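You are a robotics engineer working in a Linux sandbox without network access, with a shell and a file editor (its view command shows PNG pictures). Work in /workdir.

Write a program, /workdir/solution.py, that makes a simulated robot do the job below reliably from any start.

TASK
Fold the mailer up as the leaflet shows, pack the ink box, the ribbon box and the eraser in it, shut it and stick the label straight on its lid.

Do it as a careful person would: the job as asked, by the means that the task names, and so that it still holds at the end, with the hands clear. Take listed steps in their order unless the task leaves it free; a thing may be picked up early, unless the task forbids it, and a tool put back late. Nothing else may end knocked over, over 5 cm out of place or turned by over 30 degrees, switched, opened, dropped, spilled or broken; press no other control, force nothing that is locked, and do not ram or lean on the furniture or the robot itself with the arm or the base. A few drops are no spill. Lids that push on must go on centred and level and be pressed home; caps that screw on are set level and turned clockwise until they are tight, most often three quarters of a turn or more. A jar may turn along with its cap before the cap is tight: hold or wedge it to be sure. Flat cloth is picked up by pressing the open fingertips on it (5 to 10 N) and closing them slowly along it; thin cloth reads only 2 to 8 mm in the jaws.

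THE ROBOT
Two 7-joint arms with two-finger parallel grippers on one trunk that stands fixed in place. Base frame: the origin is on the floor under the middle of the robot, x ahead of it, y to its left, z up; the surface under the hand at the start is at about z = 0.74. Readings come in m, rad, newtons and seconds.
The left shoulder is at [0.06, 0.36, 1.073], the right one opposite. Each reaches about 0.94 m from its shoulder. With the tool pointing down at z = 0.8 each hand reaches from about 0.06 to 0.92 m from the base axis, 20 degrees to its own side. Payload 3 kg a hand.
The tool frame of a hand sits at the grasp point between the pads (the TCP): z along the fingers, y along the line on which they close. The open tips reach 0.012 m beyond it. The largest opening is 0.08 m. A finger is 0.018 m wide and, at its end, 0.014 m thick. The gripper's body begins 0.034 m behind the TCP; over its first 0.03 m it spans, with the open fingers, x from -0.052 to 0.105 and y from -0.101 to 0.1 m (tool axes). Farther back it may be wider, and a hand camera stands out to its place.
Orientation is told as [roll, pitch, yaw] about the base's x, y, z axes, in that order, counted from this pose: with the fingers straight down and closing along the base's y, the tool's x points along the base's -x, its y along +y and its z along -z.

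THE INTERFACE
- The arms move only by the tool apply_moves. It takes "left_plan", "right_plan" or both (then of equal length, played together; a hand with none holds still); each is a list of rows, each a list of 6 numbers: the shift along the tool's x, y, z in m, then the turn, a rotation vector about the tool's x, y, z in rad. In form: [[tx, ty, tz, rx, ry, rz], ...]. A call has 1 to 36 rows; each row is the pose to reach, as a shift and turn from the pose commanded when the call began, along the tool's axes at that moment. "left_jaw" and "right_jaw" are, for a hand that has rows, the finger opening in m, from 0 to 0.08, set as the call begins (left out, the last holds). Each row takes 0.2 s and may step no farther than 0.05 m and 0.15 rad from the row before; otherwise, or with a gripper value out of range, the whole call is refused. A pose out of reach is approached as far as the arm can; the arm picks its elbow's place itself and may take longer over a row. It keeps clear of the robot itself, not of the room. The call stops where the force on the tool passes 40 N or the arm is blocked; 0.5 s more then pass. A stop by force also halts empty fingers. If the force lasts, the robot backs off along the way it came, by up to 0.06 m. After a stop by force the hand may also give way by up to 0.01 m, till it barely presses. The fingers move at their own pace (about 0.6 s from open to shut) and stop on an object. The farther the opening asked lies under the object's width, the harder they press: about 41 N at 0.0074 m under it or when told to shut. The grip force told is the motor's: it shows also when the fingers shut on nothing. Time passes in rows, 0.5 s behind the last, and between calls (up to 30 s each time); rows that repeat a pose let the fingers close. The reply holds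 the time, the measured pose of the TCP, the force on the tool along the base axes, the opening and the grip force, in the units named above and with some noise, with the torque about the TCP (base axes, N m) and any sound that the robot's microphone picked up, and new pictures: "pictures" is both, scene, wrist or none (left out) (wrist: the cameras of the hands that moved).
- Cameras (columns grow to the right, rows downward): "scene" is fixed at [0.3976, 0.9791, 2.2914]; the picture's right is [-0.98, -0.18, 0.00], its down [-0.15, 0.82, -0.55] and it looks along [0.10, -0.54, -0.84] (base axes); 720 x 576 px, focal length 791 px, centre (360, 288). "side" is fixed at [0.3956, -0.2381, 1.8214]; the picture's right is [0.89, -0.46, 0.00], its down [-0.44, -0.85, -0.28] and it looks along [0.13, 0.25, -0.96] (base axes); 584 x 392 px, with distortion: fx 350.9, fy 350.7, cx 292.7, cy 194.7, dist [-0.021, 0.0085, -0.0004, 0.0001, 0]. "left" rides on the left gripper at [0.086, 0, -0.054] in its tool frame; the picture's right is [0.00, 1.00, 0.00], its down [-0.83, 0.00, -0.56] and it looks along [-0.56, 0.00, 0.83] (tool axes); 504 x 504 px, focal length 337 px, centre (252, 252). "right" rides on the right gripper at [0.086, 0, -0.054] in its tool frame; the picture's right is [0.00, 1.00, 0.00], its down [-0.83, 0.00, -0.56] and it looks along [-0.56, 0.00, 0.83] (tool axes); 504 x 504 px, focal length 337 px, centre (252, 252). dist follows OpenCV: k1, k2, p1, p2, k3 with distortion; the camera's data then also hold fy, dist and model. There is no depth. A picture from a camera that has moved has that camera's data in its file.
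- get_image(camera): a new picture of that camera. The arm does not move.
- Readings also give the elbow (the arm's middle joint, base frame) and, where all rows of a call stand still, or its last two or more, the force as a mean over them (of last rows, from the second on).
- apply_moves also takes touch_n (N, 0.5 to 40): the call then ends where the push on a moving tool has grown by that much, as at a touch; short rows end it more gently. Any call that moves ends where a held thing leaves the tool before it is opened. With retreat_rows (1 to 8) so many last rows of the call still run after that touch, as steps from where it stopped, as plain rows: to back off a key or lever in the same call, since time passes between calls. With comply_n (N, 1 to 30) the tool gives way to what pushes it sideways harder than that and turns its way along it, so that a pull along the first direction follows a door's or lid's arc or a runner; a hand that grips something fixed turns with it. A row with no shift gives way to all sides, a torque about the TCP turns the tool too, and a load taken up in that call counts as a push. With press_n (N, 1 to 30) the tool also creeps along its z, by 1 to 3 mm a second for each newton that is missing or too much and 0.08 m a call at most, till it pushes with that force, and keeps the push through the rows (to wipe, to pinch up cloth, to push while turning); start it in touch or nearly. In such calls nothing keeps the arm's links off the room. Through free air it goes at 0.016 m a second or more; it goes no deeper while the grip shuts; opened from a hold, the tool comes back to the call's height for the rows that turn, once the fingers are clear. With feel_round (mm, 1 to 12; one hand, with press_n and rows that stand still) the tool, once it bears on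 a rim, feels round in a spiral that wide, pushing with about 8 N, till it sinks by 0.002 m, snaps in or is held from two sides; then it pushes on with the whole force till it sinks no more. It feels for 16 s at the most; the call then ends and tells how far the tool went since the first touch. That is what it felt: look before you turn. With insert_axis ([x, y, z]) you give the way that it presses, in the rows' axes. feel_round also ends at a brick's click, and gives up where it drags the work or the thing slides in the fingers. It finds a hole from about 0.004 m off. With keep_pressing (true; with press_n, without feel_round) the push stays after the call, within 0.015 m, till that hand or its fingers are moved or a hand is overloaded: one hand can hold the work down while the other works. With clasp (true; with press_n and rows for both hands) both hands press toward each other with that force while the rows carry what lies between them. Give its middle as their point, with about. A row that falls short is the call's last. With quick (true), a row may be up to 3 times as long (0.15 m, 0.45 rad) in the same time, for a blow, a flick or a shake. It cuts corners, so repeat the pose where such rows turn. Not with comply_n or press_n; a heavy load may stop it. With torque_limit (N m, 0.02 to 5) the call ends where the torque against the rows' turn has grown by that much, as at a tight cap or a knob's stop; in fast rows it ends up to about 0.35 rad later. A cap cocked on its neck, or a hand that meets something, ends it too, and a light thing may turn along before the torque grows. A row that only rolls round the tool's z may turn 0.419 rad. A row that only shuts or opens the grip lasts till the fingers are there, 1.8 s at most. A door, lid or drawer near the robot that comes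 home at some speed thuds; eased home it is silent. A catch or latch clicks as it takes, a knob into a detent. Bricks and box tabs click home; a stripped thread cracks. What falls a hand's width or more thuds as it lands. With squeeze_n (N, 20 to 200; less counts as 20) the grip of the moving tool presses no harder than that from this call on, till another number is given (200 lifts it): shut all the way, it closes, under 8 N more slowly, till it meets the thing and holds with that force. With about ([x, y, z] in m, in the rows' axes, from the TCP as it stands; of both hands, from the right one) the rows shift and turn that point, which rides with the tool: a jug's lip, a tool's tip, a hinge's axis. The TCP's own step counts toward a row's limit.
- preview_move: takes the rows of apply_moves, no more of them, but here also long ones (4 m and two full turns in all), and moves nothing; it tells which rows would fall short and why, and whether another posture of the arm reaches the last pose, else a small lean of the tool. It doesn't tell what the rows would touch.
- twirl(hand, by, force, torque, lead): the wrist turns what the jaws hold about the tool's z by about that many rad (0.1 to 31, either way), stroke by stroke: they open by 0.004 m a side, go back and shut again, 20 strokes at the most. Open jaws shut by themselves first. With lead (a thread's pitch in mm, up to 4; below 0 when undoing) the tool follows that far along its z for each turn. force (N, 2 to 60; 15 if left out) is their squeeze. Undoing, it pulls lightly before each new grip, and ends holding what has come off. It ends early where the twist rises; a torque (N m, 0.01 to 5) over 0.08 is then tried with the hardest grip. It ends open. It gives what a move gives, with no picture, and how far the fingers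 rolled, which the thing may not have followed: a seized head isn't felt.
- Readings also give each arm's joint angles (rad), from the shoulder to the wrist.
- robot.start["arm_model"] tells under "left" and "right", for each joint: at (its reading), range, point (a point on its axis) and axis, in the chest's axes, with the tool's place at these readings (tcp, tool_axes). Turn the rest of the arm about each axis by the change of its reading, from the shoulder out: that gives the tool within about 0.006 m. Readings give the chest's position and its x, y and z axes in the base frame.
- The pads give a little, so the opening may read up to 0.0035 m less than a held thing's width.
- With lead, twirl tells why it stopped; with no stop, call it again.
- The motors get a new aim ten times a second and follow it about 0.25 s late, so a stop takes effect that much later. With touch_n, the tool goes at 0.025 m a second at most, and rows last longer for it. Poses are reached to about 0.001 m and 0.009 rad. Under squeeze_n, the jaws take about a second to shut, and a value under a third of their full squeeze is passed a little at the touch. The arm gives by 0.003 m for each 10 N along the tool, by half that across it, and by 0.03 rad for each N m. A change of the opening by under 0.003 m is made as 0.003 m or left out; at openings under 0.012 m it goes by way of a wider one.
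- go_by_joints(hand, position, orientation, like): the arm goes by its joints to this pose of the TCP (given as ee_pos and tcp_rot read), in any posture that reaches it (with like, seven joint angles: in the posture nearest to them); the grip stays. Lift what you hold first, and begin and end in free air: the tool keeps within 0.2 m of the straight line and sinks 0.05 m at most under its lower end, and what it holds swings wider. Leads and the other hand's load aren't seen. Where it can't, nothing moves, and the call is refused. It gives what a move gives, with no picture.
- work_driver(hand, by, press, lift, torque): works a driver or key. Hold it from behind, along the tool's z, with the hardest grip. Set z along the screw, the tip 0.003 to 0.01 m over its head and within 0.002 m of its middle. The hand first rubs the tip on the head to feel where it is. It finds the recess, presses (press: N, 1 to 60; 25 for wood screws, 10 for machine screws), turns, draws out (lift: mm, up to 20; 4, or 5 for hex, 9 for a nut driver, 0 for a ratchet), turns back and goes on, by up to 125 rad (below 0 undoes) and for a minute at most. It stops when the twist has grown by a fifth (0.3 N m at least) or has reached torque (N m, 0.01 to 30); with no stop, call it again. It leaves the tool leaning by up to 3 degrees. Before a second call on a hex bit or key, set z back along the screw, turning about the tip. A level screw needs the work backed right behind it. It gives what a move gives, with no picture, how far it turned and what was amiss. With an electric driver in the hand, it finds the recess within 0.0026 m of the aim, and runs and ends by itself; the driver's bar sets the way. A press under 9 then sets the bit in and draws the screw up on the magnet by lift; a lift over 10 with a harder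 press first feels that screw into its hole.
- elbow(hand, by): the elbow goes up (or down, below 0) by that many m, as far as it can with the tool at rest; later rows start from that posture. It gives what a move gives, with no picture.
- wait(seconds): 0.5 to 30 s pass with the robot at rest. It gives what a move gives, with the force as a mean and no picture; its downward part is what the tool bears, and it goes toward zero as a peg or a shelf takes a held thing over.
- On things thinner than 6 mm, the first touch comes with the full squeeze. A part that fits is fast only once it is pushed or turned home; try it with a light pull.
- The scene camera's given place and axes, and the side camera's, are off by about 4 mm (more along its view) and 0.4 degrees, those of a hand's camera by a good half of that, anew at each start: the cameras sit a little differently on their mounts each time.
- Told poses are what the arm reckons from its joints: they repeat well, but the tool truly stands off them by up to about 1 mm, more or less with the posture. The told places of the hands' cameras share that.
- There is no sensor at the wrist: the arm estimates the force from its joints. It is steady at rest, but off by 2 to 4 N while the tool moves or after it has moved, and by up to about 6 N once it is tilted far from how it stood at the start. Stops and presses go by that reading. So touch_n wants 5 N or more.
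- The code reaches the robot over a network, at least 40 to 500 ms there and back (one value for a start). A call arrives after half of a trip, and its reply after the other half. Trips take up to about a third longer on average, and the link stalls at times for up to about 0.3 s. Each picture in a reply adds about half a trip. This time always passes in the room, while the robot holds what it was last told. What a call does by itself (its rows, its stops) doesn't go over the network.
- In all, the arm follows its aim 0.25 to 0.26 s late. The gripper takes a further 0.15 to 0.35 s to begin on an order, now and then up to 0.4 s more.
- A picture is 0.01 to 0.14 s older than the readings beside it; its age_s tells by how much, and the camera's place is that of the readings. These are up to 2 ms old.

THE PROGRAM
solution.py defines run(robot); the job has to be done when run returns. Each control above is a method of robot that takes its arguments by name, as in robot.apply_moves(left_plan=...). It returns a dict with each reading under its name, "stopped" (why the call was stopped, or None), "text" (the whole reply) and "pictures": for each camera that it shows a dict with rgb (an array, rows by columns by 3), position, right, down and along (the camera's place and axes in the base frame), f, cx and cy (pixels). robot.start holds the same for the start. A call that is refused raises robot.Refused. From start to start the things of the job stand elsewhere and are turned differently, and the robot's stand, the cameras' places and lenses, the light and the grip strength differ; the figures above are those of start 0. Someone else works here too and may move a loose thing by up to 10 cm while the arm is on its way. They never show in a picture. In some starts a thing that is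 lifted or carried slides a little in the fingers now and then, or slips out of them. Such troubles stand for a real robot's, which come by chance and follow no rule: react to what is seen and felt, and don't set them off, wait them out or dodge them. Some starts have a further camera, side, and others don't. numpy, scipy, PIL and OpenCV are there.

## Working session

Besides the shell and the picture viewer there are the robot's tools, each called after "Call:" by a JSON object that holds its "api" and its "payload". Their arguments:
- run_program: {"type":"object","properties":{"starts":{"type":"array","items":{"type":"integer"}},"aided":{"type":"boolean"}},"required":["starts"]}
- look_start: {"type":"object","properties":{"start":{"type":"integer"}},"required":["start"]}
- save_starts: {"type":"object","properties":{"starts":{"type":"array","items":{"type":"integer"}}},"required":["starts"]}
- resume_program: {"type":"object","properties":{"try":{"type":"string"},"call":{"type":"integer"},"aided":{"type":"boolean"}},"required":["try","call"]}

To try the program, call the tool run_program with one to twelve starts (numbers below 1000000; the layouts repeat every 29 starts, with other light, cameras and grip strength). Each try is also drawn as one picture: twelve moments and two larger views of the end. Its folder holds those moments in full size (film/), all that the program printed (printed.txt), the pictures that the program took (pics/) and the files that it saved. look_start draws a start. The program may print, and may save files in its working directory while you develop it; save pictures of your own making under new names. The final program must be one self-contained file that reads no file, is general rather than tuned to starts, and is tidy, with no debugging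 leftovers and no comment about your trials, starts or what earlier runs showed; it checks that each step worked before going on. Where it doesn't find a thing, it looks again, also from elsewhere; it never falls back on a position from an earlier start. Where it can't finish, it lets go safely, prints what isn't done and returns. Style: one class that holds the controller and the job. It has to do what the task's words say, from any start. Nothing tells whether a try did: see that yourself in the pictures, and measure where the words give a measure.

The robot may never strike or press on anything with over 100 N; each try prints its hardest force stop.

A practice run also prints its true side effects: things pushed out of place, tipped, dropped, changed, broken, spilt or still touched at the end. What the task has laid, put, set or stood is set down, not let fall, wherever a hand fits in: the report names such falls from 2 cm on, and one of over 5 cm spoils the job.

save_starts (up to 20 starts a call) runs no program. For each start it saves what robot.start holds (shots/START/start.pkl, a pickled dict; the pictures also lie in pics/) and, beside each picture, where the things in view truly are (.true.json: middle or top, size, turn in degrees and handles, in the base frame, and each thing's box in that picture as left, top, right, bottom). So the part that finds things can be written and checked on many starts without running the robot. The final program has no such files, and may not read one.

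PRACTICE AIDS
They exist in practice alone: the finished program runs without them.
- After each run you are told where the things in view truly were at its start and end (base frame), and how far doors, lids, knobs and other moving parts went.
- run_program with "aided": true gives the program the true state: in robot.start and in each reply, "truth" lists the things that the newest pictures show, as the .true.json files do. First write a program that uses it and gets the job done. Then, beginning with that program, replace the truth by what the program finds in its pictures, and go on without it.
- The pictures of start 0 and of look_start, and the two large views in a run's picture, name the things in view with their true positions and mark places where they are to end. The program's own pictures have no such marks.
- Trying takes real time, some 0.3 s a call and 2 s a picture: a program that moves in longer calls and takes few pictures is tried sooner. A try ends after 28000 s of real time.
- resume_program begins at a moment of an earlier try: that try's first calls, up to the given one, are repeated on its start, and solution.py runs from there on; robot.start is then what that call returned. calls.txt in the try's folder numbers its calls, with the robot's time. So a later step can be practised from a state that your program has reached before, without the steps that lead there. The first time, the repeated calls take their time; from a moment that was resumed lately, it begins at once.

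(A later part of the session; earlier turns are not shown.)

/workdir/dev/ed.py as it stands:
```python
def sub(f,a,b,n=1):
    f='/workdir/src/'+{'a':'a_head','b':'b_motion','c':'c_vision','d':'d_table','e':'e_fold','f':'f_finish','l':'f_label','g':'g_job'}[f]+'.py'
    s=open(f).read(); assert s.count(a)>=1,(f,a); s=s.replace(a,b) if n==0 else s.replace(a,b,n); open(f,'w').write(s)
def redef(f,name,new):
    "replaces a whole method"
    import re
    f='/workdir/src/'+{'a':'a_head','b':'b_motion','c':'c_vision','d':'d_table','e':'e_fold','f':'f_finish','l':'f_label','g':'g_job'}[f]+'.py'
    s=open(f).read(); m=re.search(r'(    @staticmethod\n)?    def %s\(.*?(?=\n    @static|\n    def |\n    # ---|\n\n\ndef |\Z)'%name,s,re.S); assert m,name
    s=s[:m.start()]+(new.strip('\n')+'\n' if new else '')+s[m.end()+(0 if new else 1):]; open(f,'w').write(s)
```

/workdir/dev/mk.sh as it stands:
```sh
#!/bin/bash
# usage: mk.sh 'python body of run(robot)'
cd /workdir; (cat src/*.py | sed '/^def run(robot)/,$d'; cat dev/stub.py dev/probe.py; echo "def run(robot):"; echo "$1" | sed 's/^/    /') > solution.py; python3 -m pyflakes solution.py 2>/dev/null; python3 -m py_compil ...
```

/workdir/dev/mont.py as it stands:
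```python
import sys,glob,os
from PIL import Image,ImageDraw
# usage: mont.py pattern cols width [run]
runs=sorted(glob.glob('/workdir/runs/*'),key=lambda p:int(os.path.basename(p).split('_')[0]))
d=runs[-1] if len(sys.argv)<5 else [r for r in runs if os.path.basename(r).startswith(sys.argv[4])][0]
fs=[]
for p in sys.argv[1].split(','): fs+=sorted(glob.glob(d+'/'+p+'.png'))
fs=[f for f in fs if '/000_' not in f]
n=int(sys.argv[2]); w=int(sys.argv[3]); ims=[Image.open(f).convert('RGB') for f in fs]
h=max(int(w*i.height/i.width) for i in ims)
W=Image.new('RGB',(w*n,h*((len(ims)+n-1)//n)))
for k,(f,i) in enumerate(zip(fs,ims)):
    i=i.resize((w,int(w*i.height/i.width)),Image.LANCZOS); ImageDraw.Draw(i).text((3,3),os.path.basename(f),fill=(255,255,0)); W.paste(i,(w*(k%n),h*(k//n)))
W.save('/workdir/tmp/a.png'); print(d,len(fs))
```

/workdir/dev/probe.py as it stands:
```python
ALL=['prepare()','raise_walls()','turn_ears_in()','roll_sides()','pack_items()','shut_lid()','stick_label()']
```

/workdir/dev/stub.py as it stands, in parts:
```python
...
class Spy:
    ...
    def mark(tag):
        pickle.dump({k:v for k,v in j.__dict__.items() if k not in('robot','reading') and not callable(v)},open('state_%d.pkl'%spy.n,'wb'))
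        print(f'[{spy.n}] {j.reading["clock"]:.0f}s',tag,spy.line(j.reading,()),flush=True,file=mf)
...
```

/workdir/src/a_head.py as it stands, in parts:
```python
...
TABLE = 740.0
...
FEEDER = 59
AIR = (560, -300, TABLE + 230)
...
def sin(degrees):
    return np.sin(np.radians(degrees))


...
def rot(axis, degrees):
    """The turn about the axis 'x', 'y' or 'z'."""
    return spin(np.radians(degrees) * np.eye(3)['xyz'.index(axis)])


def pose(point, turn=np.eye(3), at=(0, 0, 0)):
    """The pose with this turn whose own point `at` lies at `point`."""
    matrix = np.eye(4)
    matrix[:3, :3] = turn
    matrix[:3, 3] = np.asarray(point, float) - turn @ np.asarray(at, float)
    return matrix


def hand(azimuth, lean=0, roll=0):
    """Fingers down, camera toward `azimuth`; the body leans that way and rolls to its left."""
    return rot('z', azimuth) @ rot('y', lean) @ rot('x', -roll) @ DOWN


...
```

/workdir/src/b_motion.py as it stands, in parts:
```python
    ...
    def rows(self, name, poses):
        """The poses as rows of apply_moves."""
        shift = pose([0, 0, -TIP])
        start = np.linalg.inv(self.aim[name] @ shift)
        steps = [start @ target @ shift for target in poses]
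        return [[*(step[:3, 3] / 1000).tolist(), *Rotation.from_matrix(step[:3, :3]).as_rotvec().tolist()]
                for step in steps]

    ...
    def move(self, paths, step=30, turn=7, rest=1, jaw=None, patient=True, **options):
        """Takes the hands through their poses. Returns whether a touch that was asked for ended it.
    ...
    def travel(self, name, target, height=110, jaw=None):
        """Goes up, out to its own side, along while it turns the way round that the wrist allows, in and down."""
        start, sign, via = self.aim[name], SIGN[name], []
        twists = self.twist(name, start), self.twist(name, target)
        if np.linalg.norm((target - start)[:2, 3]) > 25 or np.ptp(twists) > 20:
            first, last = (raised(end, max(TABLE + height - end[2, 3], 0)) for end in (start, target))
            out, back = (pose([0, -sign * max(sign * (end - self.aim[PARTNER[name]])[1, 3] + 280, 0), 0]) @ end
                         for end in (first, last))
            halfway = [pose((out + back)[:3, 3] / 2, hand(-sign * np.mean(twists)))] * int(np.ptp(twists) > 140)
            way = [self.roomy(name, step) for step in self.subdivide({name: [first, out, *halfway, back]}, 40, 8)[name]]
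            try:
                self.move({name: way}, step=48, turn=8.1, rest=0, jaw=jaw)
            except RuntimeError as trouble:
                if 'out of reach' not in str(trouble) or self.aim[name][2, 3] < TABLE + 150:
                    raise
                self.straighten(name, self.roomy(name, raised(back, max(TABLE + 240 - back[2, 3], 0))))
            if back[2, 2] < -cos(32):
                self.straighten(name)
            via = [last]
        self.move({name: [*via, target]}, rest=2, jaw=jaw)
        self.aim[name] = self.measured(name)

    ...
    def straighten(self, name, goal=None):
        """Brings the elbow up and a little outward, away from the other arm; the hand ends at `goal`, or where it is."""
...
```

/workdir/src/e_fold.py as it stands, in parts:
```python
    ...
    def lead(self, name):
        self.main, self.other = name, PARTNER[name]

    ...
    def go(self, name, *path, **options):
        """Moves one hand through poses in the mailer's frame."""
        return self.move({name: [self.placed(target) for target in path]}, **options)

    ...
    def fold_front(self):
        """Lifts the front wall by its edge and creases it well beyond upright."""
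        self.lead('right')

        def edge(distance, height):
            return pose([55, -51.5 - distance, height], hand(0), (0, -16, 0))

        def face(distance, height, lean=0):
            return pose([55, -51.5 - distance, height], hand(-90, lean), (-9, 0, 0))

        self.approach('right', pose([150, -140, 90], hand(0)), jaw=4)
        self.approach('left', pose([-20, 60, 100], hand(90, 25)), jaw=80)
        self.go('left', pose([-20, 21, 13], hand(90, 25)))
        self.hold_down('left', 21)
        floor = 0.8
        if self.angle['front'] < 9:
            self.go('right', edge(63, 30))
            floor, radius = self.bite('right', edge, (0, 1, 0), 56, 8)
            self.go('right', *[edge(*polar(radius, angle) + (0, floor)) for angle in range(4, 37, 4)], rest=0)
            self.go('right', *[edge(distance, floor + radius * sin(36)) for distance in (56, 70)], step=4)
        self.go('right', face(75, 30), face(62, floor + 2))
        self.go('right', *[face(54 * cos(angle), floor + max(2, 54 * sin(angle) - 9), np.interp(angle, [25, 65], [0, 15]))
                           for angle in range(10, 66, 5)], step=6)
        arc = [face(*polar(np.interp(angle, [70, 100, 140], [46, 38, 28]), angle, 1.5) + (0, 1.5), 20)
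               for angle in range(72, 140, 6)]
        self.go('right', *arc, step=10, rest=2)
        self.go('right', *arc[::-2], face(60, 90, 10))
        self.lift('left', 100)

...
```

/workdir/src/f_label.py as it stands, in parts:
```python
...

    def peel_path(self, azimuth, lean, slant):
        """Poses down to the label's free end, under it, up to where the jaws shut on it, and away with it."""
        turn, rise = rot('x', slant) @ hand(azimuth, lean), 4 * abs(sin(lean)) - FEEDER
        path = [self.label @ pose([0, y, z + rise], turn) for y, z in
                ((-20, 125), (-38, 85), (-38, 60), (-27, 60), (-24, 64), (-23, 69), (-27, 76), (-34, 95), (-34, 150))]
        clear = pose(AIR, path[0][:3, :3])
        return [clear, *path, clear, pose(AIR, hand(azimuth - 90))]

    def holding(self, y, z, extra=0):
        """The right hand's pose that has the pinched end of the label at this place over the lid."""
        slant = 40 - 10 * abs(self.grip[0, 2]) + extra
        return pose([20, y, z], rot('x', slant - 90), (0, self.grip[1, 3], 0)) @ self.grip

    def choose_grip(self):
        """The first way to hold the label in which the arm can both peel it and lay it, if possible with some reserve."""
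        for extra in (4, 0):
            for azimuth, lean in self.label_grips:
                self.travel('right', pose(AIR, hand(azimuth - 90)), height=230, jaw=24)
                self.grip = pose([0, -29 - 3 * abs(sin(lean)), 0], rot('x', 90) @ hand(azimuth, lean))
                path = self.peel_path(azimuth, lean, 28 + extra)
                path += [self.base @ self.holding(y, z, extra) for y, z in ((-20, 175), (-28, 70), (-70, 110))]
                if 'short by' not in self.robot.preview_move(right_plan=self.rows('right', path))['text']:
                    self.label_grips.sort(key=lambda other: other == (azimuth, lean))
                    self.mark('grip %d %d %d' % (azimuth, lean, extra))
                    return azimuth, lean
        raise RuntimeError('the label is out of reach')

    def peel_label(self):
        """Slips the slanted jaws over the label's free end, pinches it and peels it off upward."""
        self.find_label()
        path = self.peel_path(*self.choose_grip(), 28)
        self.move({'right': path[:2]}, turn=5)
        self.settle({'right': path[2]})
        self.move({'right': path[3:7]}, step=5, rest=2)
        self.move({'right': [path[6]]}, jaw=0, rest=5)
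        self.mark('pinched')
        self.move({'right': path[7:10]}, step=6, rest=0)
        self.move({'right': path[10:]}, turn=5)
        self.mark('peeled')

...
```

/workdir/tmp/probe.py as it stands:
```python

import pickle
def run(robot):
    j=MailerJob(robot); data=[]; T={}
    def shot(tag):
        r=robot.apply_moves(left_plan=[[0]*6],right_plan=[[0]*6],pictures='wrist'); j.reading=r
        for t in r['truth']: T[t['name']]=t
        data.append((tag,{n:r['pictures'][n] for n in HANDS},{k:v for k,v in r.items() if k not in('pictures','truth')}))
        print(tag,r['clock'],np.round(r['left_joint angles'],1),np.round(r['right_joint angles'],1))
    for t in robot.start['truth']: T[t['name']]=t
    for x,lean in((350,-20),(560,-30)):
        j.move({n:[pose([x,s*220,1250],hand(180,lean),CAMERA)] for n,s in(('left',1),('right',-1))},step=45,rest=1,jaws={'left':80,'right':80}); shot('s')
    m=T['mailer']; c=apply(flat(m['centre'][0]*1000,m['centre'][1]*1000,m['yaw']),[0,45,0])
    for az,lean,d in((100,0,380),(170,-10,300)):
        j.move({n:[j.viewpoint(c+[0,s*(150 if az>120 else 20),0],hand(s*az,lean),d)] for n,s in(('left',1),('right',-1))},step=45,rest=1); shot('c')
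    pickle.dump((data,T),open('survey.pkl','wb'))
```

```bash
cd /workdir/dev; python3 - <<'E'
from ed import *
redef('l','peel_path','''
    def peel_path(self, azimuth, lean, slant):
        """Poses down to the label's free end, under it, up to where the jaws shut on it, and away with it."""
        turn, rise = rot('x', slant) @ hand(azimuth, lean), 4 * abs(sin(lean)) - FEEDER
        path = [self.label @ pose([0, y, z + rise], turn) for y, z in
                ((-20, 125), (-38, 85), (-38, 60), (-27, 60), (-24, 64), (-23, 69), (-27, 76), (-34, 95), (-34, 150), (-15, 200))]
        return [pose(AIR, path[0][:3, :3]), *path]
''')
redef('l','choose_grip','''
    def choose_grip(self):
        """The first way to hold the label in which the arm can both peel it and lay it, if possible with some reserve."""
        for extra in (4, 0):
            for azimuth, lean in self.label_grips:
                self.travel('right', pose(AIR, hand(azimuth - 90)), height=230, jaw=24)
                self.grip = pose([0, -29 - 3 * abs(sin(lean)), 0], rot('x', 90) @ hand(azimuth, lean))
                paths = [self.peel_path(azimuth, lean, 28 + extra),
                         [self.base @ self.holding(y, z, extra) for y, z in ((-20, 175), (-28, 70), (-70, 110), (-70, 200))]]
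                if not any('short by' in self.robot.preview_move(right_plan=self.rows('right', path))['text'] for path in paths):
                    self.label_grips.sort(key=lambda other: other == (azimuth, lean))
                    self.mark('grip %d %d %d' % (azimuth, lean, extra))
                    return azimuth, lean
        raise RuntimeError('the label is out of reach')
''')
sub('l','''        self.move({'right': path[7:10]}, step=6, rest=0)
        self.move({'right': path[10:]}, turn=5)
''','''        self.move({'right': path[7:10]}, step=6, rest=0)
        self.move({'right': path[10:]}, step=15)
''')
sub('l','''        self.lead('right')
        self.go('right', self.holding(-20, 175), turn=5)
''','''        self.lead('right')
        self.straighten('right', pose(AIR, hand(self.label_grips[-1][0] - 90)))
        self.go('right', self.holding(-20, 175), turn=5)
''')
sub('b',"self.aim[name][2, 3] < TABLE + 150:\n                    raise","self.aim[name][2, 3] < TABLE + 115:\n                    raise")
E
cd /workdir; grep -n "label" runs/099_start8/marks.txt | head; grep -n "shut_lid()" runs/099_start*/marks.txt; nproc; python3 dev/mont.py 'film/11*' 1 900 103_start2
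```

```text
1:[10] 14s label spot 2.16  M(-0,-3,1 y0 t0) 
2:[57] 103s label spot 2.17  M(-0,-3,1 y0 t0) 
3:[80] 150s label spot 2.16  M(0,-3,2 y-0 t0) 
4:[107] 209s label spot 2.15  M(3,-1,2 y1 t0) 
33:[507] 1057s label contrast 1.04  M(0,-1,1 y0 t0) LAB(2,-5,0 y1 t0) Lbe=89 Lfe=89 Li=91 Lo=90 Lr=88 Lw=103 Rbe=89 Ro=90 Rr=87
34:[520] 1086s label contrast 0.15  M(0,-1,1 y0 t0) LAB(0,-0,0 y0 t0) back=91 front=89 Lr=88 lid=92 Rfe=89 Ri=92 Ro=90 Rr=87 Rw=91 tuck=88
35:[530] 1108s label contrast 0.14  M(0,-1,1 y0 t0) LAB(0,-0,0 y0 t0) back=91 front=89 Lr=88 lid=92 Rfe=89 Ri=92 Ro=90 Rr=87 Rw=91 tuck=88
36:[540] 1131s label contrast 0.13  M(0,-1,1 y0 t0) LAB(0,-0,0 y0 t0) back=91 front=89 Lr=88 lid=92 Rfe=89 Ri=92 Ro=90 Rr=87 Rw=91 tuck=88
37:[550] 1154s label contrast 0.15  M(0,-1,1 y0 t0) LAB(0,-0,0 y0 t0) back=91 front=89 Lr=88 lid=92 Rfe=89 Ri=92 Ro=90 Rr=87 Rw=91 tuck=88
2
/workdir/runs/103_start2 1
```

View /workdir/tmp/a.png

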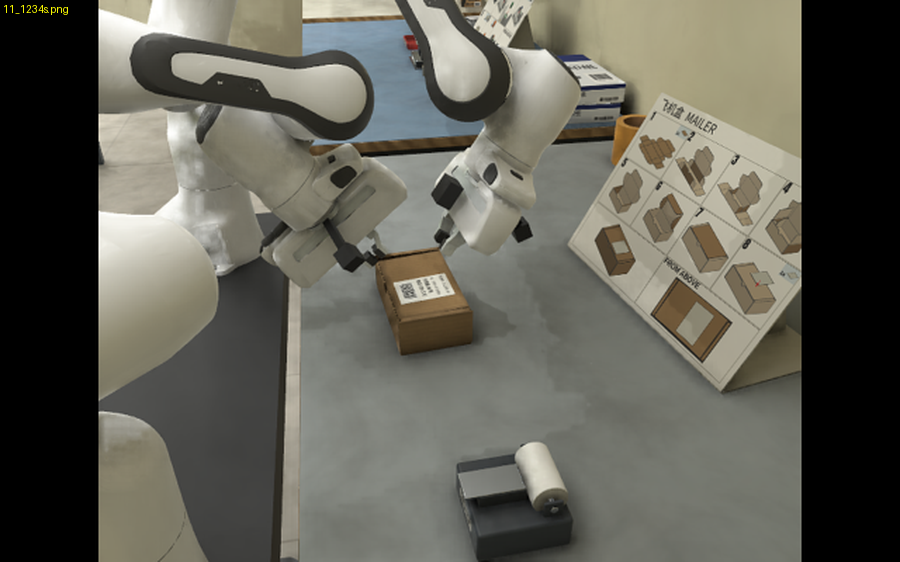

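```bash
cd /workdir; dev/mk.sh 'dev(robot,["work()"])'
```

```text
(no output)
```

Call:
{"api": "run_program", "payload": {"starts": [1,3,4,5,8,12,15,22], "aided": true}}

```text
start 1: the program ran to its end; ended at 1129 s after 539 calls; force stops 0; side effects: none; picture: runs/104_start1/film.png
truly, at the start (base frame, m): mailer middle [0.391, -0.034, 0.741], turned -96.0 degrees; ink box middle [0.596, 0.282, 0.749], turned -81.0 degrees; mailer inside top [0.395, -0.034, 0.743], turned -96.0 degrees; ribbon box middle [0.394, 0.29, 0.748], turned 144.0 degrees; eraser middle [0.387, -0.313, 0.748], turned 104.0 degrees; label middle [0.531, -0.258, 0.799], turned -121.0 degrees; mailer left inner wall middle [0.411, 0.15, 0.741], turned to -0.0 degrees (shut 90.0, open 0.0); mailer left wall top middle [0.407, 0.119, 0.741], turned to -0.0 degrees (shut 90.0, open 0.0); mailer left back ear middle [0.481, 0.07, 0.741], turned to 0.0 degrees (shut 90.0, open 0.0); mailer left outer wall middle [0.404, 0.088, 0.741], turned to -0.0 degrees (shut 90.0, open 0.0); label feeder middle [0.563, -0.277, 0.775], turned -121.0 degrees; mailer left lid wing middle [0.56, 0.052, 0.741], turned to 0.0 degrees (shut 90.0, open 0.0); mailer right lid wing middle [0.538, -0.153, 0.741], turned to 0.0 degrees (shut 90.0, open 0.0); mailer right back ear middle [0.457, -0.154, 0.741], turned to 0.0 degrees (shut 90.0, open 0.0); mailer left front ear middle [0.325, 0.086, 0.741], turned to -0.0 degrees (shut 90.0, open 0.0); mailer lid middle [0.549, -0.051, 0.741], turned to -0.0 degrees (shut 90.0, open 0.0)
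truly, at the end (base frame, m): mailer middle [0.39, 0.076, 0.741], turned -84.0 degrees; mailer inside top [0.394, 0.077, 0.743], turned -84.0 degrees; ribbon box middle [0.395, 0.033, 0.751], turned -174.0 degrees; eraser middle [0.389, 0.073, 0.751], turned 6.0 degrees; label middle [0.394, 0.056, 0.798], turned -84.0 degrees; label feeder middle [0.563, -0.277, 0.775], turned -121.0 degrees; mailer left wall top middle [0.381, 0.166, 0.799], turned to 88.3 degrees (shut 90.0, open 0.0); mailer left back ear middle [0.41, 0.169, 0.768], turned to 89.4 degrees (shut 90.0, open 0.0); mailer left outer wall middle [0.381, 0.169, 0.77], turned to 89.5 degrees (shut 90.0, open 0.0); mailer left inner wall middle [0.382, 0.162, 0.771], turned to 90.9 degrees (shut 90.0, open 0.0); mailer left lid wing middle [0.383, 0.153, 0.776], turned to 103.3 degrees (shut 90.0, open 0.0); mailer left front ear middle [0.352, 0.163, 0.769], turned to 89.4 degrees (shut 90.0, open 0.0); mailer lid middle [0.391, 0.076, 0.796], turned to 91.5 degrees (shut 90.0, open 0.0); mailer back wall middle [0.441, 0.081, 0.77], turned to 91.2 degrees (shut 90.0, open 0.0); mailer tuck flap middle [0.342, 0.071, 0.769], turned to 88.0 degrees (shut 90.0, open 0.0); mailer front wall middle [0.339, 0.071, 0.77], turned to 89.3 degrees (shut 90.0, open 0.0)
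truly, parts that move: mailer left inner wall turns from 90 (shut) to 0 (open) degrees: -0 at the start, -0 to 154.5 on the way, 90.9 at the end; mailer left wall top turns from 90 (shut) to 0 (open) degrees: -0 at the start, -1.6 to 92.2 on the way, 88.3 at the end; mailer left back ear turns from 90 (shut) to 0 (open) degrees: 0 at the start, -1 to 144.9 on the way, 89.4 at the end; mailer left outer wall turns from 90 (shut) to 0 (open) degrees: -0 at the start, -0 to 90.2 on the way, 89.5 at the end; mailer left lid wing turns from 90 (shut) to 0 (open) degrees: 0 at the start, 0 to 172 on the way, 103.3 at the end; mailer right lid wing turns from 90 (shut) to 0 (open) degrees: 0 at the start, -0.2 to 172 on the way, 92 at the end; mailer right back ear turns from 90 (shut) to 0 (open) degrees: 0 at the start, -1 to 148.4 on the way, 89.4 at the end; mailer left front ear turns from 90 (shut) to 0 (open) degrees: -0 at the start, -35.2 to 145.4 on the way, 89.4 at the end
done

start 3: the program ran to its end; ended at 1287 s after 579 calls; force stops 0; side effects: none; picture: runs/104_start3/film.png
truly, at the start (base frame, m): mailer middle [0.555, 0.04, 0.741], turned -76.0 degrees; ink box middle [0.466, 0.297, 0.749], turned -122.0 degrees; mailer inside top [0.558, 0.041, 0.743], turned -76.0 degrees; ribbon box middle [0.593, 0.362, 0.748], turned 146.0 degrees; eraser middle [0.466, -0.362, 0.748], turned -115.0 degrees; label middle [0.744, -0.151, 0.799], turned -110.0 degrees; mailer left wall top middle [0.518, 0.189, 0.741], turned to -0.0 degrees (shut 90.0, open 0.0); mailer left inner wall middle [0.511, 0.219, 0.741], turned to -0.0 degrees (shut 90.0, open 0.0); mailer left outer wall middle [0.526, 0.158, 0.741], turned to -0.0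 degrees (shut 90.0, open 0.0); mailer left front ear middle [0.452, 0.13, 0.741], turned to -0.0 degrees (shut 90.0, open 0.0); mailer left back ear middle [0.604, 0.168, 0.741], turned to 0.0 degrees (shut 90.0, open 0.0); mailer right inner wall middle [0.598, -0.14, 0.741], turned to -0.0 degrees (shut 90.0, open 0.0); mailer right wall top middle [0.591, -0.11, 0.741], turned to -0.0 degrees (shut 90.0, open 0.0); mailer right outer wall middle [0.584, -0.079, 0.741], turned to -0.0 degrees (shut 90.0, open 0.0); mailer front wall middle [0.477, 0.021, 0.741], turned to 0.0 degrees (shut 90.0, open 0.0); mailer right front ear middle [0.505, -0.088, 0.741], turned to -0.0 degrees (shut 90.0, open 0.0)
truly, at the end (base frame, m): mailer middle [0.553, 0.157, 0.741], turned -85.0 degrees; ink box middle [0.549, 0.199, 0.752], turned -174.0 degrees; mailer inside top [0.557, 0.158, 0.743], turned -85.0 degrees; ribbon box middle [0.555, 0.114, 0.751], turned -174.0 degrees; eraser middle [0.554, 0.155, 0.751], turned -175.0 degrees; label middle [0.556, 0.137, 0.798], turned -85.0 degrees; mailer left wall top middle [0.546, 0.247, 0.799], turned to 88.1 degrees (shut 90.0, open 0.0); mailer left front ear middle [0.516, 0.245, 0.769], turned to 89.4 degrees (shut 90.0, open 0.0); mailer left outer wall middle [0.545, 0.25, 0.77], turned to 89.5 degrees (shut 90.0, open 0.0); mailer left lid wing middle [0.548, 0.234, 0.776], turned to 103.2 degrees (shut 90.0, open 0.0); mailer left inner wall middle [0.546, 0.243, 0.771], turned to 91.2 degrees (shut 90.0, open 0.0); mailer left back ear middle [0.574, 0.25, 0.768], turned to 89.4 degrees (shut 90.0, open 0.0); mailer lid middle [0.554, 0.157, 0.796], turned to 91.5 degrees (shut 90.0, open 0.0); mailer front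 wall middle [0.502, 0.153, 0.77], turned to 89.3 degrees (shut 90.0, open 0.0); mailer tuck flap middle [0.505, 0.153, 0.769], turned to 88.0 degrees (shut 90.0, open 0.0); mailer back wall middle [0.604, 0.162, 0.77], turned to 91.2 degrees (shut 90.0, open 0.0)
truly, parts that move: mailer left wall top turns from 90 (shut) to 0 (open) degrees: -0 at the start, -0.4 to 90 on the way, 88.1 at the end; mailer left inner wall turns from 90 (shut) to 0 (open) degrees: -0 at the start, -0 to 154.5 on the way, 91.2 at the end; mailer left outer wall turns from 90 (shut) to 0 (open) degrees: -0 at the start, -0 to 90.5 on the way, 89.5 at the end; mailer left front ear turns from 90 (shut) to 0 (open) degrees: -0 at the start, -43.5 to 147.2 on the way, 89.4 at the end; mailer left back ear turns from 90 (shut) to 0 (open) degrees: 0 at the start, -1 to 147.3 on the way, 89.4 at the end; mailer right inner wall turns from 90 (shut) to 0 (open) degrees: -0 at the start, -0.1 to 154.5 on the way, 92.5 at the end; mailer right wall top turns from 90 (shut) to 0 (open) degrees: -0 at the start, -1.6 to 89.2 on the way, 86.7 at the end; mailer right outer wall turns from 90 (shut) to 0 (open) degrees: -0 at the start, -0 to 90.4 on the way, 89.5 at the end
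done

start 4: the program ran to its end; ended at 1271 s after 600 calls; force stops 9, the hardest at 51 N; side effects: ink box was let fall 4 cm into its place; picture: runs/104_start4/film.png
truly, at the start (base frame, m): mailer middle [0.413, -0.049, 0.741], turned 19.0 degrees; ink box middle [0.361, 0.313, 0.749], turned -81.0 degrees; mailer inside top [0.412, -0.045, 0.743], turned 19.0 degrees; ribbon box middle [0.539, 0.192, 0.748], turned 159.0 degrees; eraser middle [0.341, -0.247, 0.748], turned -28.0 degrees; label middle [0.38, -0.369, 0.799], turned -82.0 degrees; label feeder middle [0.417, -0.364, 0.775], turned -82.0 degrees; mailer right lid wing middle [0.458, 0.135, 0.741], turned to 0.0 degrees (shut 90.0, open 0.0); mailer right back ear middle [0.494, 0.062, 0.741], turned to 0.0 degrees (shut 90.0, open 0.0); mailer right inner wall middle [0.588, 0.012, 0.741], turned to -0.0 degrees (shut 90.0, open 0.0); mailer right wall top middle [0.559, 0.002, 0.741], turned to -0.0 degrees (shut 90.0, open 0.0); mailer right outer wall middle [0.529, -0.009, 0.741], turned to -0.0 degrees (shut 90.0, open 0.0); mailer front wall middle [0.44, -0.124, 0.741], turned to 0.0 degrees (shut 90.0, open 0.0); mailer right front ear middle [0.545, -0.086, 0.741], turned to -0.0 degrees (shut 90.0, open 0.0); mailer lid middle [0.361, 0.101, 0.741], turned to -0.0 degrees (shut 90.0, open 0.0); mailer tuck flap middle [0.337, 0.171, 0.741], turned to -0.0 degrees (shut 90.0, open 0.0)
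truly, at the end (base frame, m): mailer middle [0.409, -0.146, 0.741], turned -79.0 degrees; ink box middle [0.388, -0.019, 0.757], turned 8.0 degrees; mailer inside top [0.413, -0.145, 0.743], turned -79.0 degrees; ribbon box middle [0.403, -0.119, 0.751], turned -170.0 degrees; eraser middle [0.401, -0.087, 0.758], turned -171.0 degrees; label middle [0.38, -0.369, 0.799], turned -82.0 degrees; mailer right lid wing middle [0.462, -0.22, 0.852], turned to 90.2 degrees (shut 90.0, open 0.0); mailer left lid wing middle [0.434, -0.063, 0.852], turned to 103.6 degrees (shut 90.0, open 0.0); mailer tuck flap middle [0.458, -0.137, 0.914], turned to 55.7 degrees (shut 90.0, open 0.0); mailer lid middle [0.467, -0.135, 0.848], turned to -10.7 degrees (shut 90.0, open 0.0); mailer right wall top middle [0.426, -0.235, 0.799], turned to 87.7 degrees (shut 90.0, open 0.0); mailer left inner wall middle [0.38, 0.011, 0.778], turned to 75.3 degrees (shut 90.0, open 0.0); mailer left back ear middle [0.42, -0.048, 0.768], turned to 78.3 degrees (shut 90.0, open 0.0); mailer right back ear middle [0.454, -0.23, 0.768], turned to 89.4 degrees (shut 90.0, open 0.0); mailer right outer wall middle [0.426, -0.238, 0.77], turned to 89.5 degrees (shut 90.0, open 0.0); mailer right inner wall middle [0.425, -0.231, 0.771], turned to 91.5 degrees (shut 90.0, open 0.0)
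truly, parts that move: mailer right lid wing turns from 90 (shut) to 0 (open) degrees: 0 at the start, -0.4 to 172 on the way, 90.2 at the end; mailer right back ear turns from 90 (shut) to 0 (open) degrees: 0 at the start, -0.9 to 147.1 on the way, 89.4 at the end; mailer right inner wall turns from 90 (shut) to 0 (open) degrees: -0 at the start, -0.1 to 154.4 on the way, 91.5 at the end; mailer right wall top turns from 90 (shut) to 0 (open) degrees: -0 at the start, -0.6 to 90.6 on the way, 87.7 at the end; mailer right outer wall turns from 90 (shut) to 0 (open) degrees: -0 at the start, -0 to 90.5 on the way, 89.5 at the end; mailer front wall turns from 90 (shut) to 0 (open) degrees: 0 at the start, 0 to 150.6 on the way, 90.7 at the end; mailer right front ear turns from 90 (shut) to 0 (open) degrees: -0 at the start, -33.1 to 145.8 on the way, 89.4 at the end; mailer lid turns from 90 (shut) to 0 (open) degrees: -0 at the start, -58.3 to 36.3 on the way, -10.7 at the end
trouble: stopped in row 12 (left hand): the force on the tool passed its limit at 43 N (the readings are from after the stop); the commanded pose is now the measured one
trouble: stopped in row 3 (left hand): the force on the tool passed its limit at 51 N (the readings are from after the stop); the commanded pose is now the measured one
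trouble: stopped in row 3 (right hand): the force on the tool passed its limit at 47 N (the readings are from after the stop); the commanded pose is now the measured one
trouble: stopped in row 3 (right hand): the force on the tool passed its limit at 44 N (the readings are from after the stop); the commanded pose is now the measured one
trouble: the mailer does not look as it should
not done: shut lid, stick label

start 5: the program ran to its end; ended at 158 s after 82 calls; force stops 0; side effects: none; picture: runs/104_start5/film.png
truly, at the start (base frame, m): mailer middle [0.343, 0.099, 0.741], turned -89.0 degrees; ink box middle [0.6, 0.305, 0.749], turned 147.0 degrees; mailer inside top [0.347, 0.099, 0.743], turned -89.0 degrees; ribbon box middle [0.447, 0.388, 0.748], turned -24.0 degrees; eraser middle [0.38, -0.286, 0.748], turned -8.0 degrees; label middle [0.559, -0.169, 0.799], turned -73.0 degrees; label feeder middle [0.595, -0.158, 0.775], turned -73.0 degrees; leaflet middle [0.782, 0.029, 0.873], turned -88.0 degrees; mailer right lid wing middle [0.503, -0.001, 0.741], turned to 0.0 degrees (shut 90.0, open 0.0); mailer left lid wing middle [0.501, 0.204, 0.741], turned to 0.0 degrees (shut 90.0, open 0.0); mailer left back ear middle [0.42, 0.213, 0.741], turned to 0.0 degrees (shut 90.0, open 0.0); mailer right back ear middle [0.423, -0.012, 0.741], turned to 0.0 degrees (shut 90.0, open 0.0); mailer left inner wall middle [0.341, 0.284, 0.741], turned to -0.0 degrees (shut 90.0, open 0.0); mailer left wall top middle [0.341, 0.253, 0.741], turned to -0.0 degrees (shut 90.0, open 0.0); mailer left outer wall middle [0.342, 0.221, 0.741], turned to -0.0 degrees (shut 90.0, open 0.0); mailer right inner wall middle [0.345,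 -0.085, 0.741], turned to -0.0 degrees (shut 90.0, open 0.0)
truly, at the end (base frame, m): mailer middle [0.365, 0.149, 0.742], turned -90.0 degrees; ink box middle [0.618, 0.331, 0.749], turned 147.0 degrees; mailer inside top [0.369, 0.149, 0.743], turned -90.0 degrees; ribbon box middle [0.489, 0.431, 0.748], turned -25.0 degrees; eraser middle [0.38, -0.286, 0.748], turned -8.0 degrees; label middle [0.559, -0.169, 0.799], turned -73.0 degrees; mailer left outer wall middle [0.366, 0.271, 0.742], turned to -0.0 degrees (shut 90.0, open 0.0); mailer left back ear middle [0.444, 0.261, 0.742], turned to 0.0 degrees (shut 90.0, open 0.0); mailer back wall middle [0.445, 0.149, 0.742], turned to -0.0 degrees (shut 90.0, open 0.0); mailer left wall top middle [0.366, 0.303, 0.742], turned to 0.0 degrees (shut 90.0, open 0.0); mailer left front ear middle [0.287, 0.262, 0.742], turned to 0.0 degrees (shut 90.0, open 0.0); mailer front wall middle [0.285, 0.15, 0.742], turned to 0.0 degrees (shut 90.0, open 0.0); mailer left inner wall middle [0.366, 0.334, 0.742], turned to 0.0 degrees (shut 90.0, open 0.0); mailer left lid wing middle [0.524, 0.251, 0.742], turned to 0.0 degrees (shut 90.0, open 0.0); mailer lid middle [0.523, 0.148, 0.742], turned to 0.0 degrees (shut 90.0, open 0.0); mailer right back ear middle [0.443, 0.036, 0.742], turned to 0.0 degrees (shut 90.0, open 0.0)
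truly, parts that move: mailer right lid wing turns from 90 (shut) to 0 (open) degrees: 0 at the start, 0 to 0 on the way, 0 at the end; mailer left lid wing turns from 90 (shut) to 0 (open) degrees: 0 at the start, 0 to 0 on the way, 0 at the end; mailer left back ear turns from 90 (shut) to 0 (open) degrees: 0 at the start, 0 to 0.2 on the way, 0 at the end; mailer right back ear turns from 90 (shut) to 0 (open) degrees: 0 at the start, 0 to 0 on the way, 0 at the end; mailer left inner wall turns from 90 (shut) to 0 (open) degrees: -0 at the start, -0 to -0 on the way, 0 at the end; mailer left wall top turns from 90 (shut) to 0 (open) degrees: -0 at the start, -0 to -0 on the way, 0 at the end; mailer left outer wall turns from 90 (shut) to 0 (open) degrees: -0 at the start, -0 to -0 on the way, -0 at the end; mailer right inner wall turns from 90 (shut) to 0 (open) degrees: -0 at the start, -0 to -0 on the way, -0 at the end
trouble: a pose is out of reach
not done: prepare, raise walls, turn ears in, roll sides, pack items, shut lid, stick label

start 8: the program ran to its end; ended at 1313 s after 615 calls; force stops 0; side effects: none; picture: runs/104_start8/film.png
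truly, at the start (base frame, m): mailer middle [0.499, -0.031, 0.741], turned 10.0 degrees; ink box middle [0.366, 0.261, 0.749], turned -153.0 degrees; mailer inside top [0.499, -0.027, 0.743], turned 10.0 degrees; ribbon box middle [0.604, 0.253, 0.748], turned 99.0 degrees; eraser middle [0.397, -0.195, 0.748], turned -88.0 degrees; label middle [0.631, -0.239, 0.799], turned -61.0 degrees; label feeder middle [0.664, -0.221, 0.775], turned -61.0 degrees; mailer front wall middle [0.513, -0.109, 0.741], turned to 0.0 degrees (shut 90.0, open 0.0); mailer right front ear middle [0.624, -0.089, 0.741], turned to -0.0 degrees (shut 90.0, open 0.0); mailer left front ear middle [0.402, -0.128, 0.741], turned to -0.0 degrees (shut 90.0, open 0.0); mailer tuck flap middle [0.459, 0.199, 0.741], turned to -0.0 degrees (shut 90.0, open 0.0); mailer right lid wing middle [0.573, 0.143, 0.741], turned to 0.0 degrees (shut 90.0, open 0.0); mailer lid middle [0.472, 0.125, 0.741], turned to -0.0 degrees (shut 90.0, open 0.0); mailer right outer wall middle [0.62, -0.01, 0.741], turned to -0.0 degrees (shut 90.0, open 0.0); mailer right back ear middle [0.597, 0.066, 0.741], turned to 0.0 degrees (shut 90.0, open 0.0); mailer left outer wall middle [0.379, -0.052, 0.741], turned to -0.0 degrees (shut 90.0, open 0.0)
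truly, at the end (base frame, m): mailer middle [0.513, 0.106, 0.741], turned -93.0 degrees; ink box middle [0.517, 0.147, 0.752], turned 178.0 degrees; mailer inside top [0.517, 0.106, 0.743], turned -93.0 degrees; eraser middle [0.515, 0.106, 0.751], turned 177.0 degrees; label middle [0.513, 0.088, 0.798], turned -94.0 degrees; mailer left wall top middle [0.519, 0.196, 0.799], turned to 88.0 degrees (shut 90.0, open 0.0); mailer left front ear middle [0.489, 0.198, 0.769], turned to 89.4 degrees (shut 90.0, open 0.0); mailer left outer wall middle [0.519, 0.2, 0.77], turned to 89.5 degrees (shut 90.0, open 0.0); mailer left inner wall middle [0.518, 0.192, 0.771], turned to 91.3 degrees (shut 90.0, open 0.0); mailer left lid wing middle [0.519, 0.183, 0.776], turned to 103.2 degrees (shut 90.0, open 0.0); mailer left back ear middle [0.547, 0.194, 0.768], turned to 89.4 degrees (shut 90.0, open 0.0); mailer lid middle [0.514, 0.106, 0.796], turned to 91.5 degrees (shut 90.0, open 0.0); label feeder middle [0.664, -0.221, 0.775], turned -61.0 degrees; mailer front wall middle [0.461, 0.109, 0.77], turned to 89.3 degrees (shut 90.0, open 0.0); mailer tuck flap middle [0.464, 0.109, 0.769], turned to 88.0 degrees (shut 90.0, open 0.0); mailer back wall middle [0.564, 0.103, 0.77], turned to 91.2 degrees (shut 90.0, open 0.0)
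truly, parts that move: mailer front wall turns from 90 (shut) to 0 (open) degrees: 0 at the start, 0 to 151 on the way, 89.3 at the end; mailer right front ear turns from 90 (shut) to 0 (open) degrees: -0 at the start, -34.1 to 146.5 on the way, 89.4 at the end; mailer left front ear turns from 90 (shut) to 0 (open) degrees: -0 at the start, -34.1 to 146.5 on the way, 89.4 at the end; mailer tuck flap turns from 90 (shut) to 0 (open) degrees: -0 at the start, -2.5 to 114.6 on the way, 88 at the end; mailer right lid wing turns from 90 (shut) to 0 (open) degrees: 0 at the start, -0.4 to 172 on the way, 89.6 at the end; mailer lid turns from 90 (shut) to 0 (open) degrees: -0 at the start, -57.7 to 91.5 on the way, 91.5 at the end; mailer right outer wall turns from 90 (shut) to 0 (open) degrees: -0 at the start, -0.2 to 90.4 on the way, 89.5 at the end; mailer right back ear turns from 90 (shut) to 0 (open) degrees: 0 at the start, 0 to 147.4 on the way, 89.4 at the end
trouble: a pose is out of reach
trouble: a pose is out of reach
done

start 12: the program ran to its end; ended at 981 s after 466 calls; force stops 0; side effects: mo ink was dropped, not set down; ink box was let fall 7 cm into its place; picture: runs/104_start12/film.png
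truly, at the start (base frame, m): mailer middle [0.553, 0.06, 0.741], turned 76.0 degrees; ink box middle [0.443, 0.409, 0.749], turned 161.0 degrees; mailer inside top [0.549, 0.061, 0.743], turned 76.0 degrees; ribbon box middle [0.489, 0.311, 0.748], turned -142.0 degrees; eraser middle [0.404, -0.229, 0.748], turned -19.0 degrees; label middle [0.5, -0.293, 0.799], turned -63.0 degrees; label feeder middle [0.533, -0.276, 0.775], turned -63.0 degrees; mailer left front ear middle [0.602, -0.068, 0.741], turned to -0.0 degrees (shut 90.0, open 0.0); mailer right lid wing middle [0.423, 0.198, 0.741], turned to 0.0 degrees (shut 90.0, open 0.0); mailer right back ear middle [0.504, 0.188, 0.741], turned to 0.0 degrees (shut 90.0, open 0.0); mailer left inner wall middle [0.508, -0.119, 0.741], turned to -0.0 degrees (shut 90.0, open 0.0); mailer left wall top middle [0.516, -0.089, 0.741], turned to -0.0 degrees (shut 90.0, open 0.0); mailer left outer wall middle [0.523, -0.058, 0.741], turned to -0.0 degrees (shut 90.0, open 0.0); mailer right wall top middle [0.59, 0.209, 0.741], turned to -0.0 degrees (shut 90.0, open 0.0); mailer right outer wall middle [0.582, 0.178, 0.741], turned to -0.0 degrees (shut 90.0, open 0.0); mailer right inner wall middle [0.597, 0.239, 0.741], turned to -0.0 degrees (shut 90.0, open 0.0)
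truly, at the end (base frame, m): mailer middle [0.477, 0.095, 0.741], turned -89.0 degrees; ink box middle [0.477, 0.256, 0.749], turned 178.0 degrees; mailer inside top [0.481, 0.095, 0.743], turned -89.0 degrees; ribbon box middle [0.584, 0.37, 0.748], turned -151.0 degrees; eraser middle [0.404, -0.229, 0.748], turned -19.0 degrees; label middle [0.5, -0.293, 0.799], turned -63.0 degrees; mailer tuck flap middle [0.588, 0.096, 0.909], turned to -1.4 degrees (shut 90.0, open 0.0); mailer lid middle [0.553, 0.096, 0.843], turned to -26.9 degrees (shut 90.0, open 0.0); mailer right lid wing middle [0.554, -0.007, 0.843], turned to -0.5 degrees (shut 90.0, open 0.0); mailer left lid wing middle [0.552, 0.198, 0.843], turned to -0.0 degrees (shut 90.0, open 0.0); mailer right wall top middle [0.479, 0.004, 0.799], turned to 88.7 degrees (shut 90.0, open 0.0); mailer left wall top middle [0.476, 0.185, 0.799], turned to 87.8 degrees (shut 90.0, open 0.0); mailer front wall middle [0.426, 0.094, 0.77], turned to 89.9 degrees (shut 90.0, open 0.0); mailer back wall middle [0.529, 0.095, 0.77], turned to 89.3 degrees (shut 90.0, open 0.0); mailer right inner wall middle [0.479, 0.008, 0.771], turned to 90.5 degrees (shut 90.0, open 0.0); mailer left inner wall middle [0.476, 0.181, 0.771], turned to 91.5 degrees (shut 90.0, open 0.0)
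truly, parts that move: mailer left front ear turns from 90 (shut) to 0 (open) degrees: -0 at the start, -38 to 145.5 on the way, 89.4 at the end; mailer right lid wing turns from 90 (shut) to 0 (open) degrees: 0 at the start, -0.5 to 0.1 on the way, -0.5 at the end; mailer right back ear turns from 90 (shut) to 0 (open) degrees: 0 at the start, -1.2 to 147 on the way, 89.4 at the end; mailer left inner wall turns from 90 (shut) to 0 (open) degrees: -0 at the start, -0 to 154.6 on the way, 91.5 at the end; mailer left wall top turns from 90 (shut) to 0 (open) degrees: -0 at the start, -0.5 to 90.1 on the way, 87.8 at the end; mailer left outer wall turns from 90 (shut) to 0 (open) degrees: -0 at the start, -0.1 to 90.5 on the way, 89.5 at the end; mailer right wall top turns from 90 (shut) to 0 (open) degrees: -0 at the start, -1.5 to 90.3 on the way, 88.7 at the end; mailer right outer wall turns from 90 (shut) to 0 (open) degrees: -0 at the start, -0 to 90.4 on the way, 89.5 at the end
trouble: the ink box has slipped out
trouble: the ink box has slipped out
trouble: the ink box was not caught
trouble: the ink box was not caught
trouble: the step did not work
not done: pack items, shut lid, stick label

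start 15: the program ran to its end; ended at 226 s after 126 calls; force stops 0; side effects: none; picture: runs/104_start15/film.png
truly, at the start (base frame, m): mailer middle [0.635, -0.078, 0.741], turned -13.0 degrees; ink box middle [0.465, 0.262, 0.749], turned 158.0 degrees; mailer inside top [0.636, -0.074, 0.743], turned -13.0 degrees; ribbon box middle [0.469, 0.087, 0.748], turned -119.0 degrees; eraser middle [0.552, -0.285, 0.748], turned 77.0 degrees; label middle [0.681, -0.296, 0.799], turned -111.0 degrees; mailer left lid wing middle [0.57, 0.1, 0.741], turned to 0.0 degrees (shut 90.0, open 0.0); label feeder middle [0.716, -0.309, 0.775], turned -111.0 degrees; mailer left back ear middle [0.543, 0.024, 0.741], turned to 0.0 degrees (shut 90.0, open 0.0); mailer tuck flap middle [0.687, 0.15, 0.741], turned to -0.0 degrees (shut 90.0, open 0.0); mailer lid middle [0.67, 0.077, 0.741], turned to -0.0 degrees (shut 90.0, open 0.0); mailer front wall middle [0.617, -0.155, 0.741], turned to 0.0 degrees (shut 90.0, open 0.0); mailer left wall top middle [0.485, -0.043, 0.741], turned to -0.0 degrees (shut 90.0, open 0.0); mailer back wall middle [0.653, 0.001, 0.741], turned to -0.0 degrees (shut 90.0, open 0.0); mailer left inner wall middle [0.455, -0.036, 0.741], turned to -0.0 degrees (shut 90.0, open 0.0); mailer right front ear middle [0.726, -0.179, 0.741], turned to -0.0 degrees (shut 90.0, open 0.0)
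truly, at the end (base frame, m): mailer middle [0.635, -0.078, 0.741], turned -13.0 degrees; ink box middle [0.467, 0.362, 0.749], turned 158.0 degrees; mailer inside top [0.636, -0.074, 0.743], turned -13.0 degrees; ribbon box middle [0.623, 0.291, 0.748], turned -119.0 degrees; eraser middle [0.552, -0.285, 0.748], turned 77.0 degrees; label middle [0.681, -0.296, 0.799], turned -111.0 degrees; mailer front wall middle [0.617, -0.155, 0.741], turned to 0.0 degrees (shut 90.0, open 0.0); mailer left lid wing middle [0.57, 0.1, 0.741], turned to 0.0 degrees (shut 90.0, open 0.0); mailer tuck flap middle [0.687, 0.15, 0.741], turned to -0.0 degrees (shut 90.0, open 0.0); mailer left front ear middle [0.507, -0.129, 0.741], turned to -0.0 degrees (shut 90.0, open 0.0); mailer lid middle [0.67, 0.077, 0.741], turned to -0.0 degrees (shut 90.0, open 0.0); mailer right front ear middle [0.726, -0.179, 0.741], turned to -0.0 degrees (shut 90.0, open 0.0); mailer left outer wall middle [0.516, -0.05, 0.741], turned to -0.0 degrees (shut 90.0, open 0.0); label feeder middle [0.716, -0.309, 0.775], turned -111.0 degrees
truly, parts that move: mailer left lid wing turns from 90 (shut) to 0 (open) degrees: 0 at the start, 0 to 0 on the way, 0 at the end; mailer left back ear turns from 90 (shut) to 0 (open) degrees: 0 at the start, 0 to 0 on the way, 0 at the end; mailer tuck flap turns from 90 (shut) to 0 (open) degrees: -0 at the start, -0 to -0 on the way, -0 at the end; mailer lid turns from 90 (shut) to 0 (open) degrees: -0 at the start, -0 to -0 on the way, -0 at the end; mailer front wall turns from 90 (shut) to 0 (open) degrees: 0 at the start, 0 to 0 on the way, 0 at the end; mailer left wall top turns from 90 (shut) to 0 (open) degrees: -0 at the start, -0 to -0 on the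 way, -0 at the end; mailer back wall turns from 90 (shut) to 0 (open) degrees: -0 at the start, -0 to -0 on the way, -0 at the end; mailer left inner wall turns from 90 (shut) to 0 (open) degrees: -0 at the start, -0 to -0 on the way, -0 at the end
trouble: no room to take hold of the blank
trouble: no room to take hold of the blank
trouble: no room to take hold of the blank
trouble: no room to take hold of the blank
trouble: no room to take hold of the blank
trouble: no room to take hold of the blank
trouble: no room to take hold of the blank
trouble: no room to take hold of the blank
trouble: no room to take hold of the blank
trouble: the blank could not be brought to a clear place
not done: prepare, raise walls, turn ears in, roll sides, pack items, shut lid, stick label

start 22: the program ran to its end; ended at 1054 s after 493 calls; force stops 0; side effects: none; picture: runs/104_start22/film.png
truly, at the start (base frame, m): mailer middle [0.475, -0.057, 0.741], turned -82.0 degrees; ink box middle [0.33, 0.28, 0.749], turned 89.0 degrees; mailer inside top [0.479, -0.057, 0.743], turned -82.0 degrees; ribbon box middle [0.523, 0.218, 0.748], turned -14.0 degrees; eraser middle [0.287, -0.267, 0.748], turned -151.0 degrees; label middle [0.377, -0.411, 0.799], turned -88.0 degrees; mailer left lid wing middle [0.619, 0.066, 0.741], turned to 0.0 degrees (shut 90.0, open 0.0); mailer right inner wall middle [0.5, -0.24, 0.741], turned to -0.0 degrees (shut 90.0, open 0.0); mailer right wall top middle [0.496, -0.21, 0.741], turned to -0.0 degrees (shut 90.0, open 0.0); mailer right outer wall middle [0.492, -0.178, 0.741], turned to -0.0 degrees (shut 90.0, open 0.0); mailer right back ear middle [0.568, -0.158, 0.741], turned to 0.0 degrees (shut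 90.0, open 0.0); mailer left back ear middle [0.538, 0.065, 0.741], turned to 0.0 degrees (shut 90.0, open 0.0); mailer right front ear middle [0.413, -0.179, 0.741], turned to -0.0 degrees (shut 90.0, open 0.0); label feeder middle [0.415, -0.41, 0.775], turned -88.0 degrees; mailer left inner wall middle [0.45, 0.126, 0.741], turned to -0.0 degrees (shut 90.0, open 0.0); mailer right lid wing middle [0.647, -0.137, 0.741], turned to 0.0 degrees (shut 90.0, open 0.0)
truly, at the end (base frame, m): mailer middle [0.447, 0.068, 0.741], turned -88.0 degrees; ink box middle [0.451, 0.109, 0.752], turned -178.0 degrees; mailer inside top [0.451, 0.068, 0.743], turned -88.0 degrees; ribbon box middle [0.45, 0.026, 0.751], turned 0.0 degrees; eraser middle [0.287, -0.267, 0.748], turned -151.0 degrees; label middle [0.377, -0.411, 0.799], turned -88.0 degrees; mailer tuck flap middle [0.558, 0.071, 0.908], turned to -1.4 degrees (shut 90.0, open 0.0); mailer left lid wing middle [0.519, 0.173, 0.843], turned to 0.0 degrees (shut 90.0, open 0.0); mailer lid middle [0.523, 0.07, 0.843], turned to -27.4 degrees (shut 90.0, open 0.0); mailer right lid wing middle [0.526, -0.032, 0.843], turned to -0.0 degrees (shut 90.0, open 0.0); mailer left wall top middle [0.444, 0.158, 0.799], turned to 88.6 degrees (shut 90.0, open 0.0); leaflet middle [0.838, -0.1, 0.873], turned -96.0 degrees; mailer right wall top middle [0.45, -0.022, 0.799], turned to 88.3 degrees (shut 90.0, open 0.0); mailer back wall middle [0.499, 0.069, 0.77], turned to 89.2 degrees (shut 90.0, open 0.0); mailer left back ear middle [0.473, 0.159, 0.769], turned to 89.4 degrees (shut 90.0, open 0.0); mailer left inner wall middle [0.444, 0.154, 0.771], turned to 90.7 degrees (shut 90.0, open 0.0)
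truly, parts that move: mailer left lid wing turns from 90 (shut) to 0 (open) degrees: 0 at the start, 0 to 0 on the way, 0 at the end; mailer right inner wall turns from 90 (shut) to 0 (open) degrees: -0 at the start, -0.1 to 154.5 on the way, 91 at the end; mailer right wall top turns from 90 (shut) to 0 (open) degrees: -0 at the start, -0.6 to 90.3 on the way, 88.3 at the end; mailer right outer wall turns from 90 (shut) to 0 (open) degrees: -0 at the start, -0.1 to 90.5 on the way, 89.5 at the end; mailer right back ear turns from 90 (shut) to 0 (open) degrees: 0 at the start, 0 to 144.8 on the way, 89.4 at the end; mailer left back ear turns from 90 (shut) to 0 (open) degrees: 0 at the start, -0.1 to 148.6 on the way, 89.4 at the end; mailer right front ear turns from 90 (shut) to 0 (open) degrees: -0 at the start, -41.7 to 147.1 on the way, 89.4 at the end; mailer left inner wall turns from 90 (shut) to 0 (open) degrees: -0 at the start, -0 to 154.4 on the way, 90.7 at the end
trouble: a pose is out of reach
trouble: a pose is out of reach
trouble: a pose is out of reach
trouble: a pose is out of reach
trouble: the step did not work
not done: pack items, shut lid, stick label
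```

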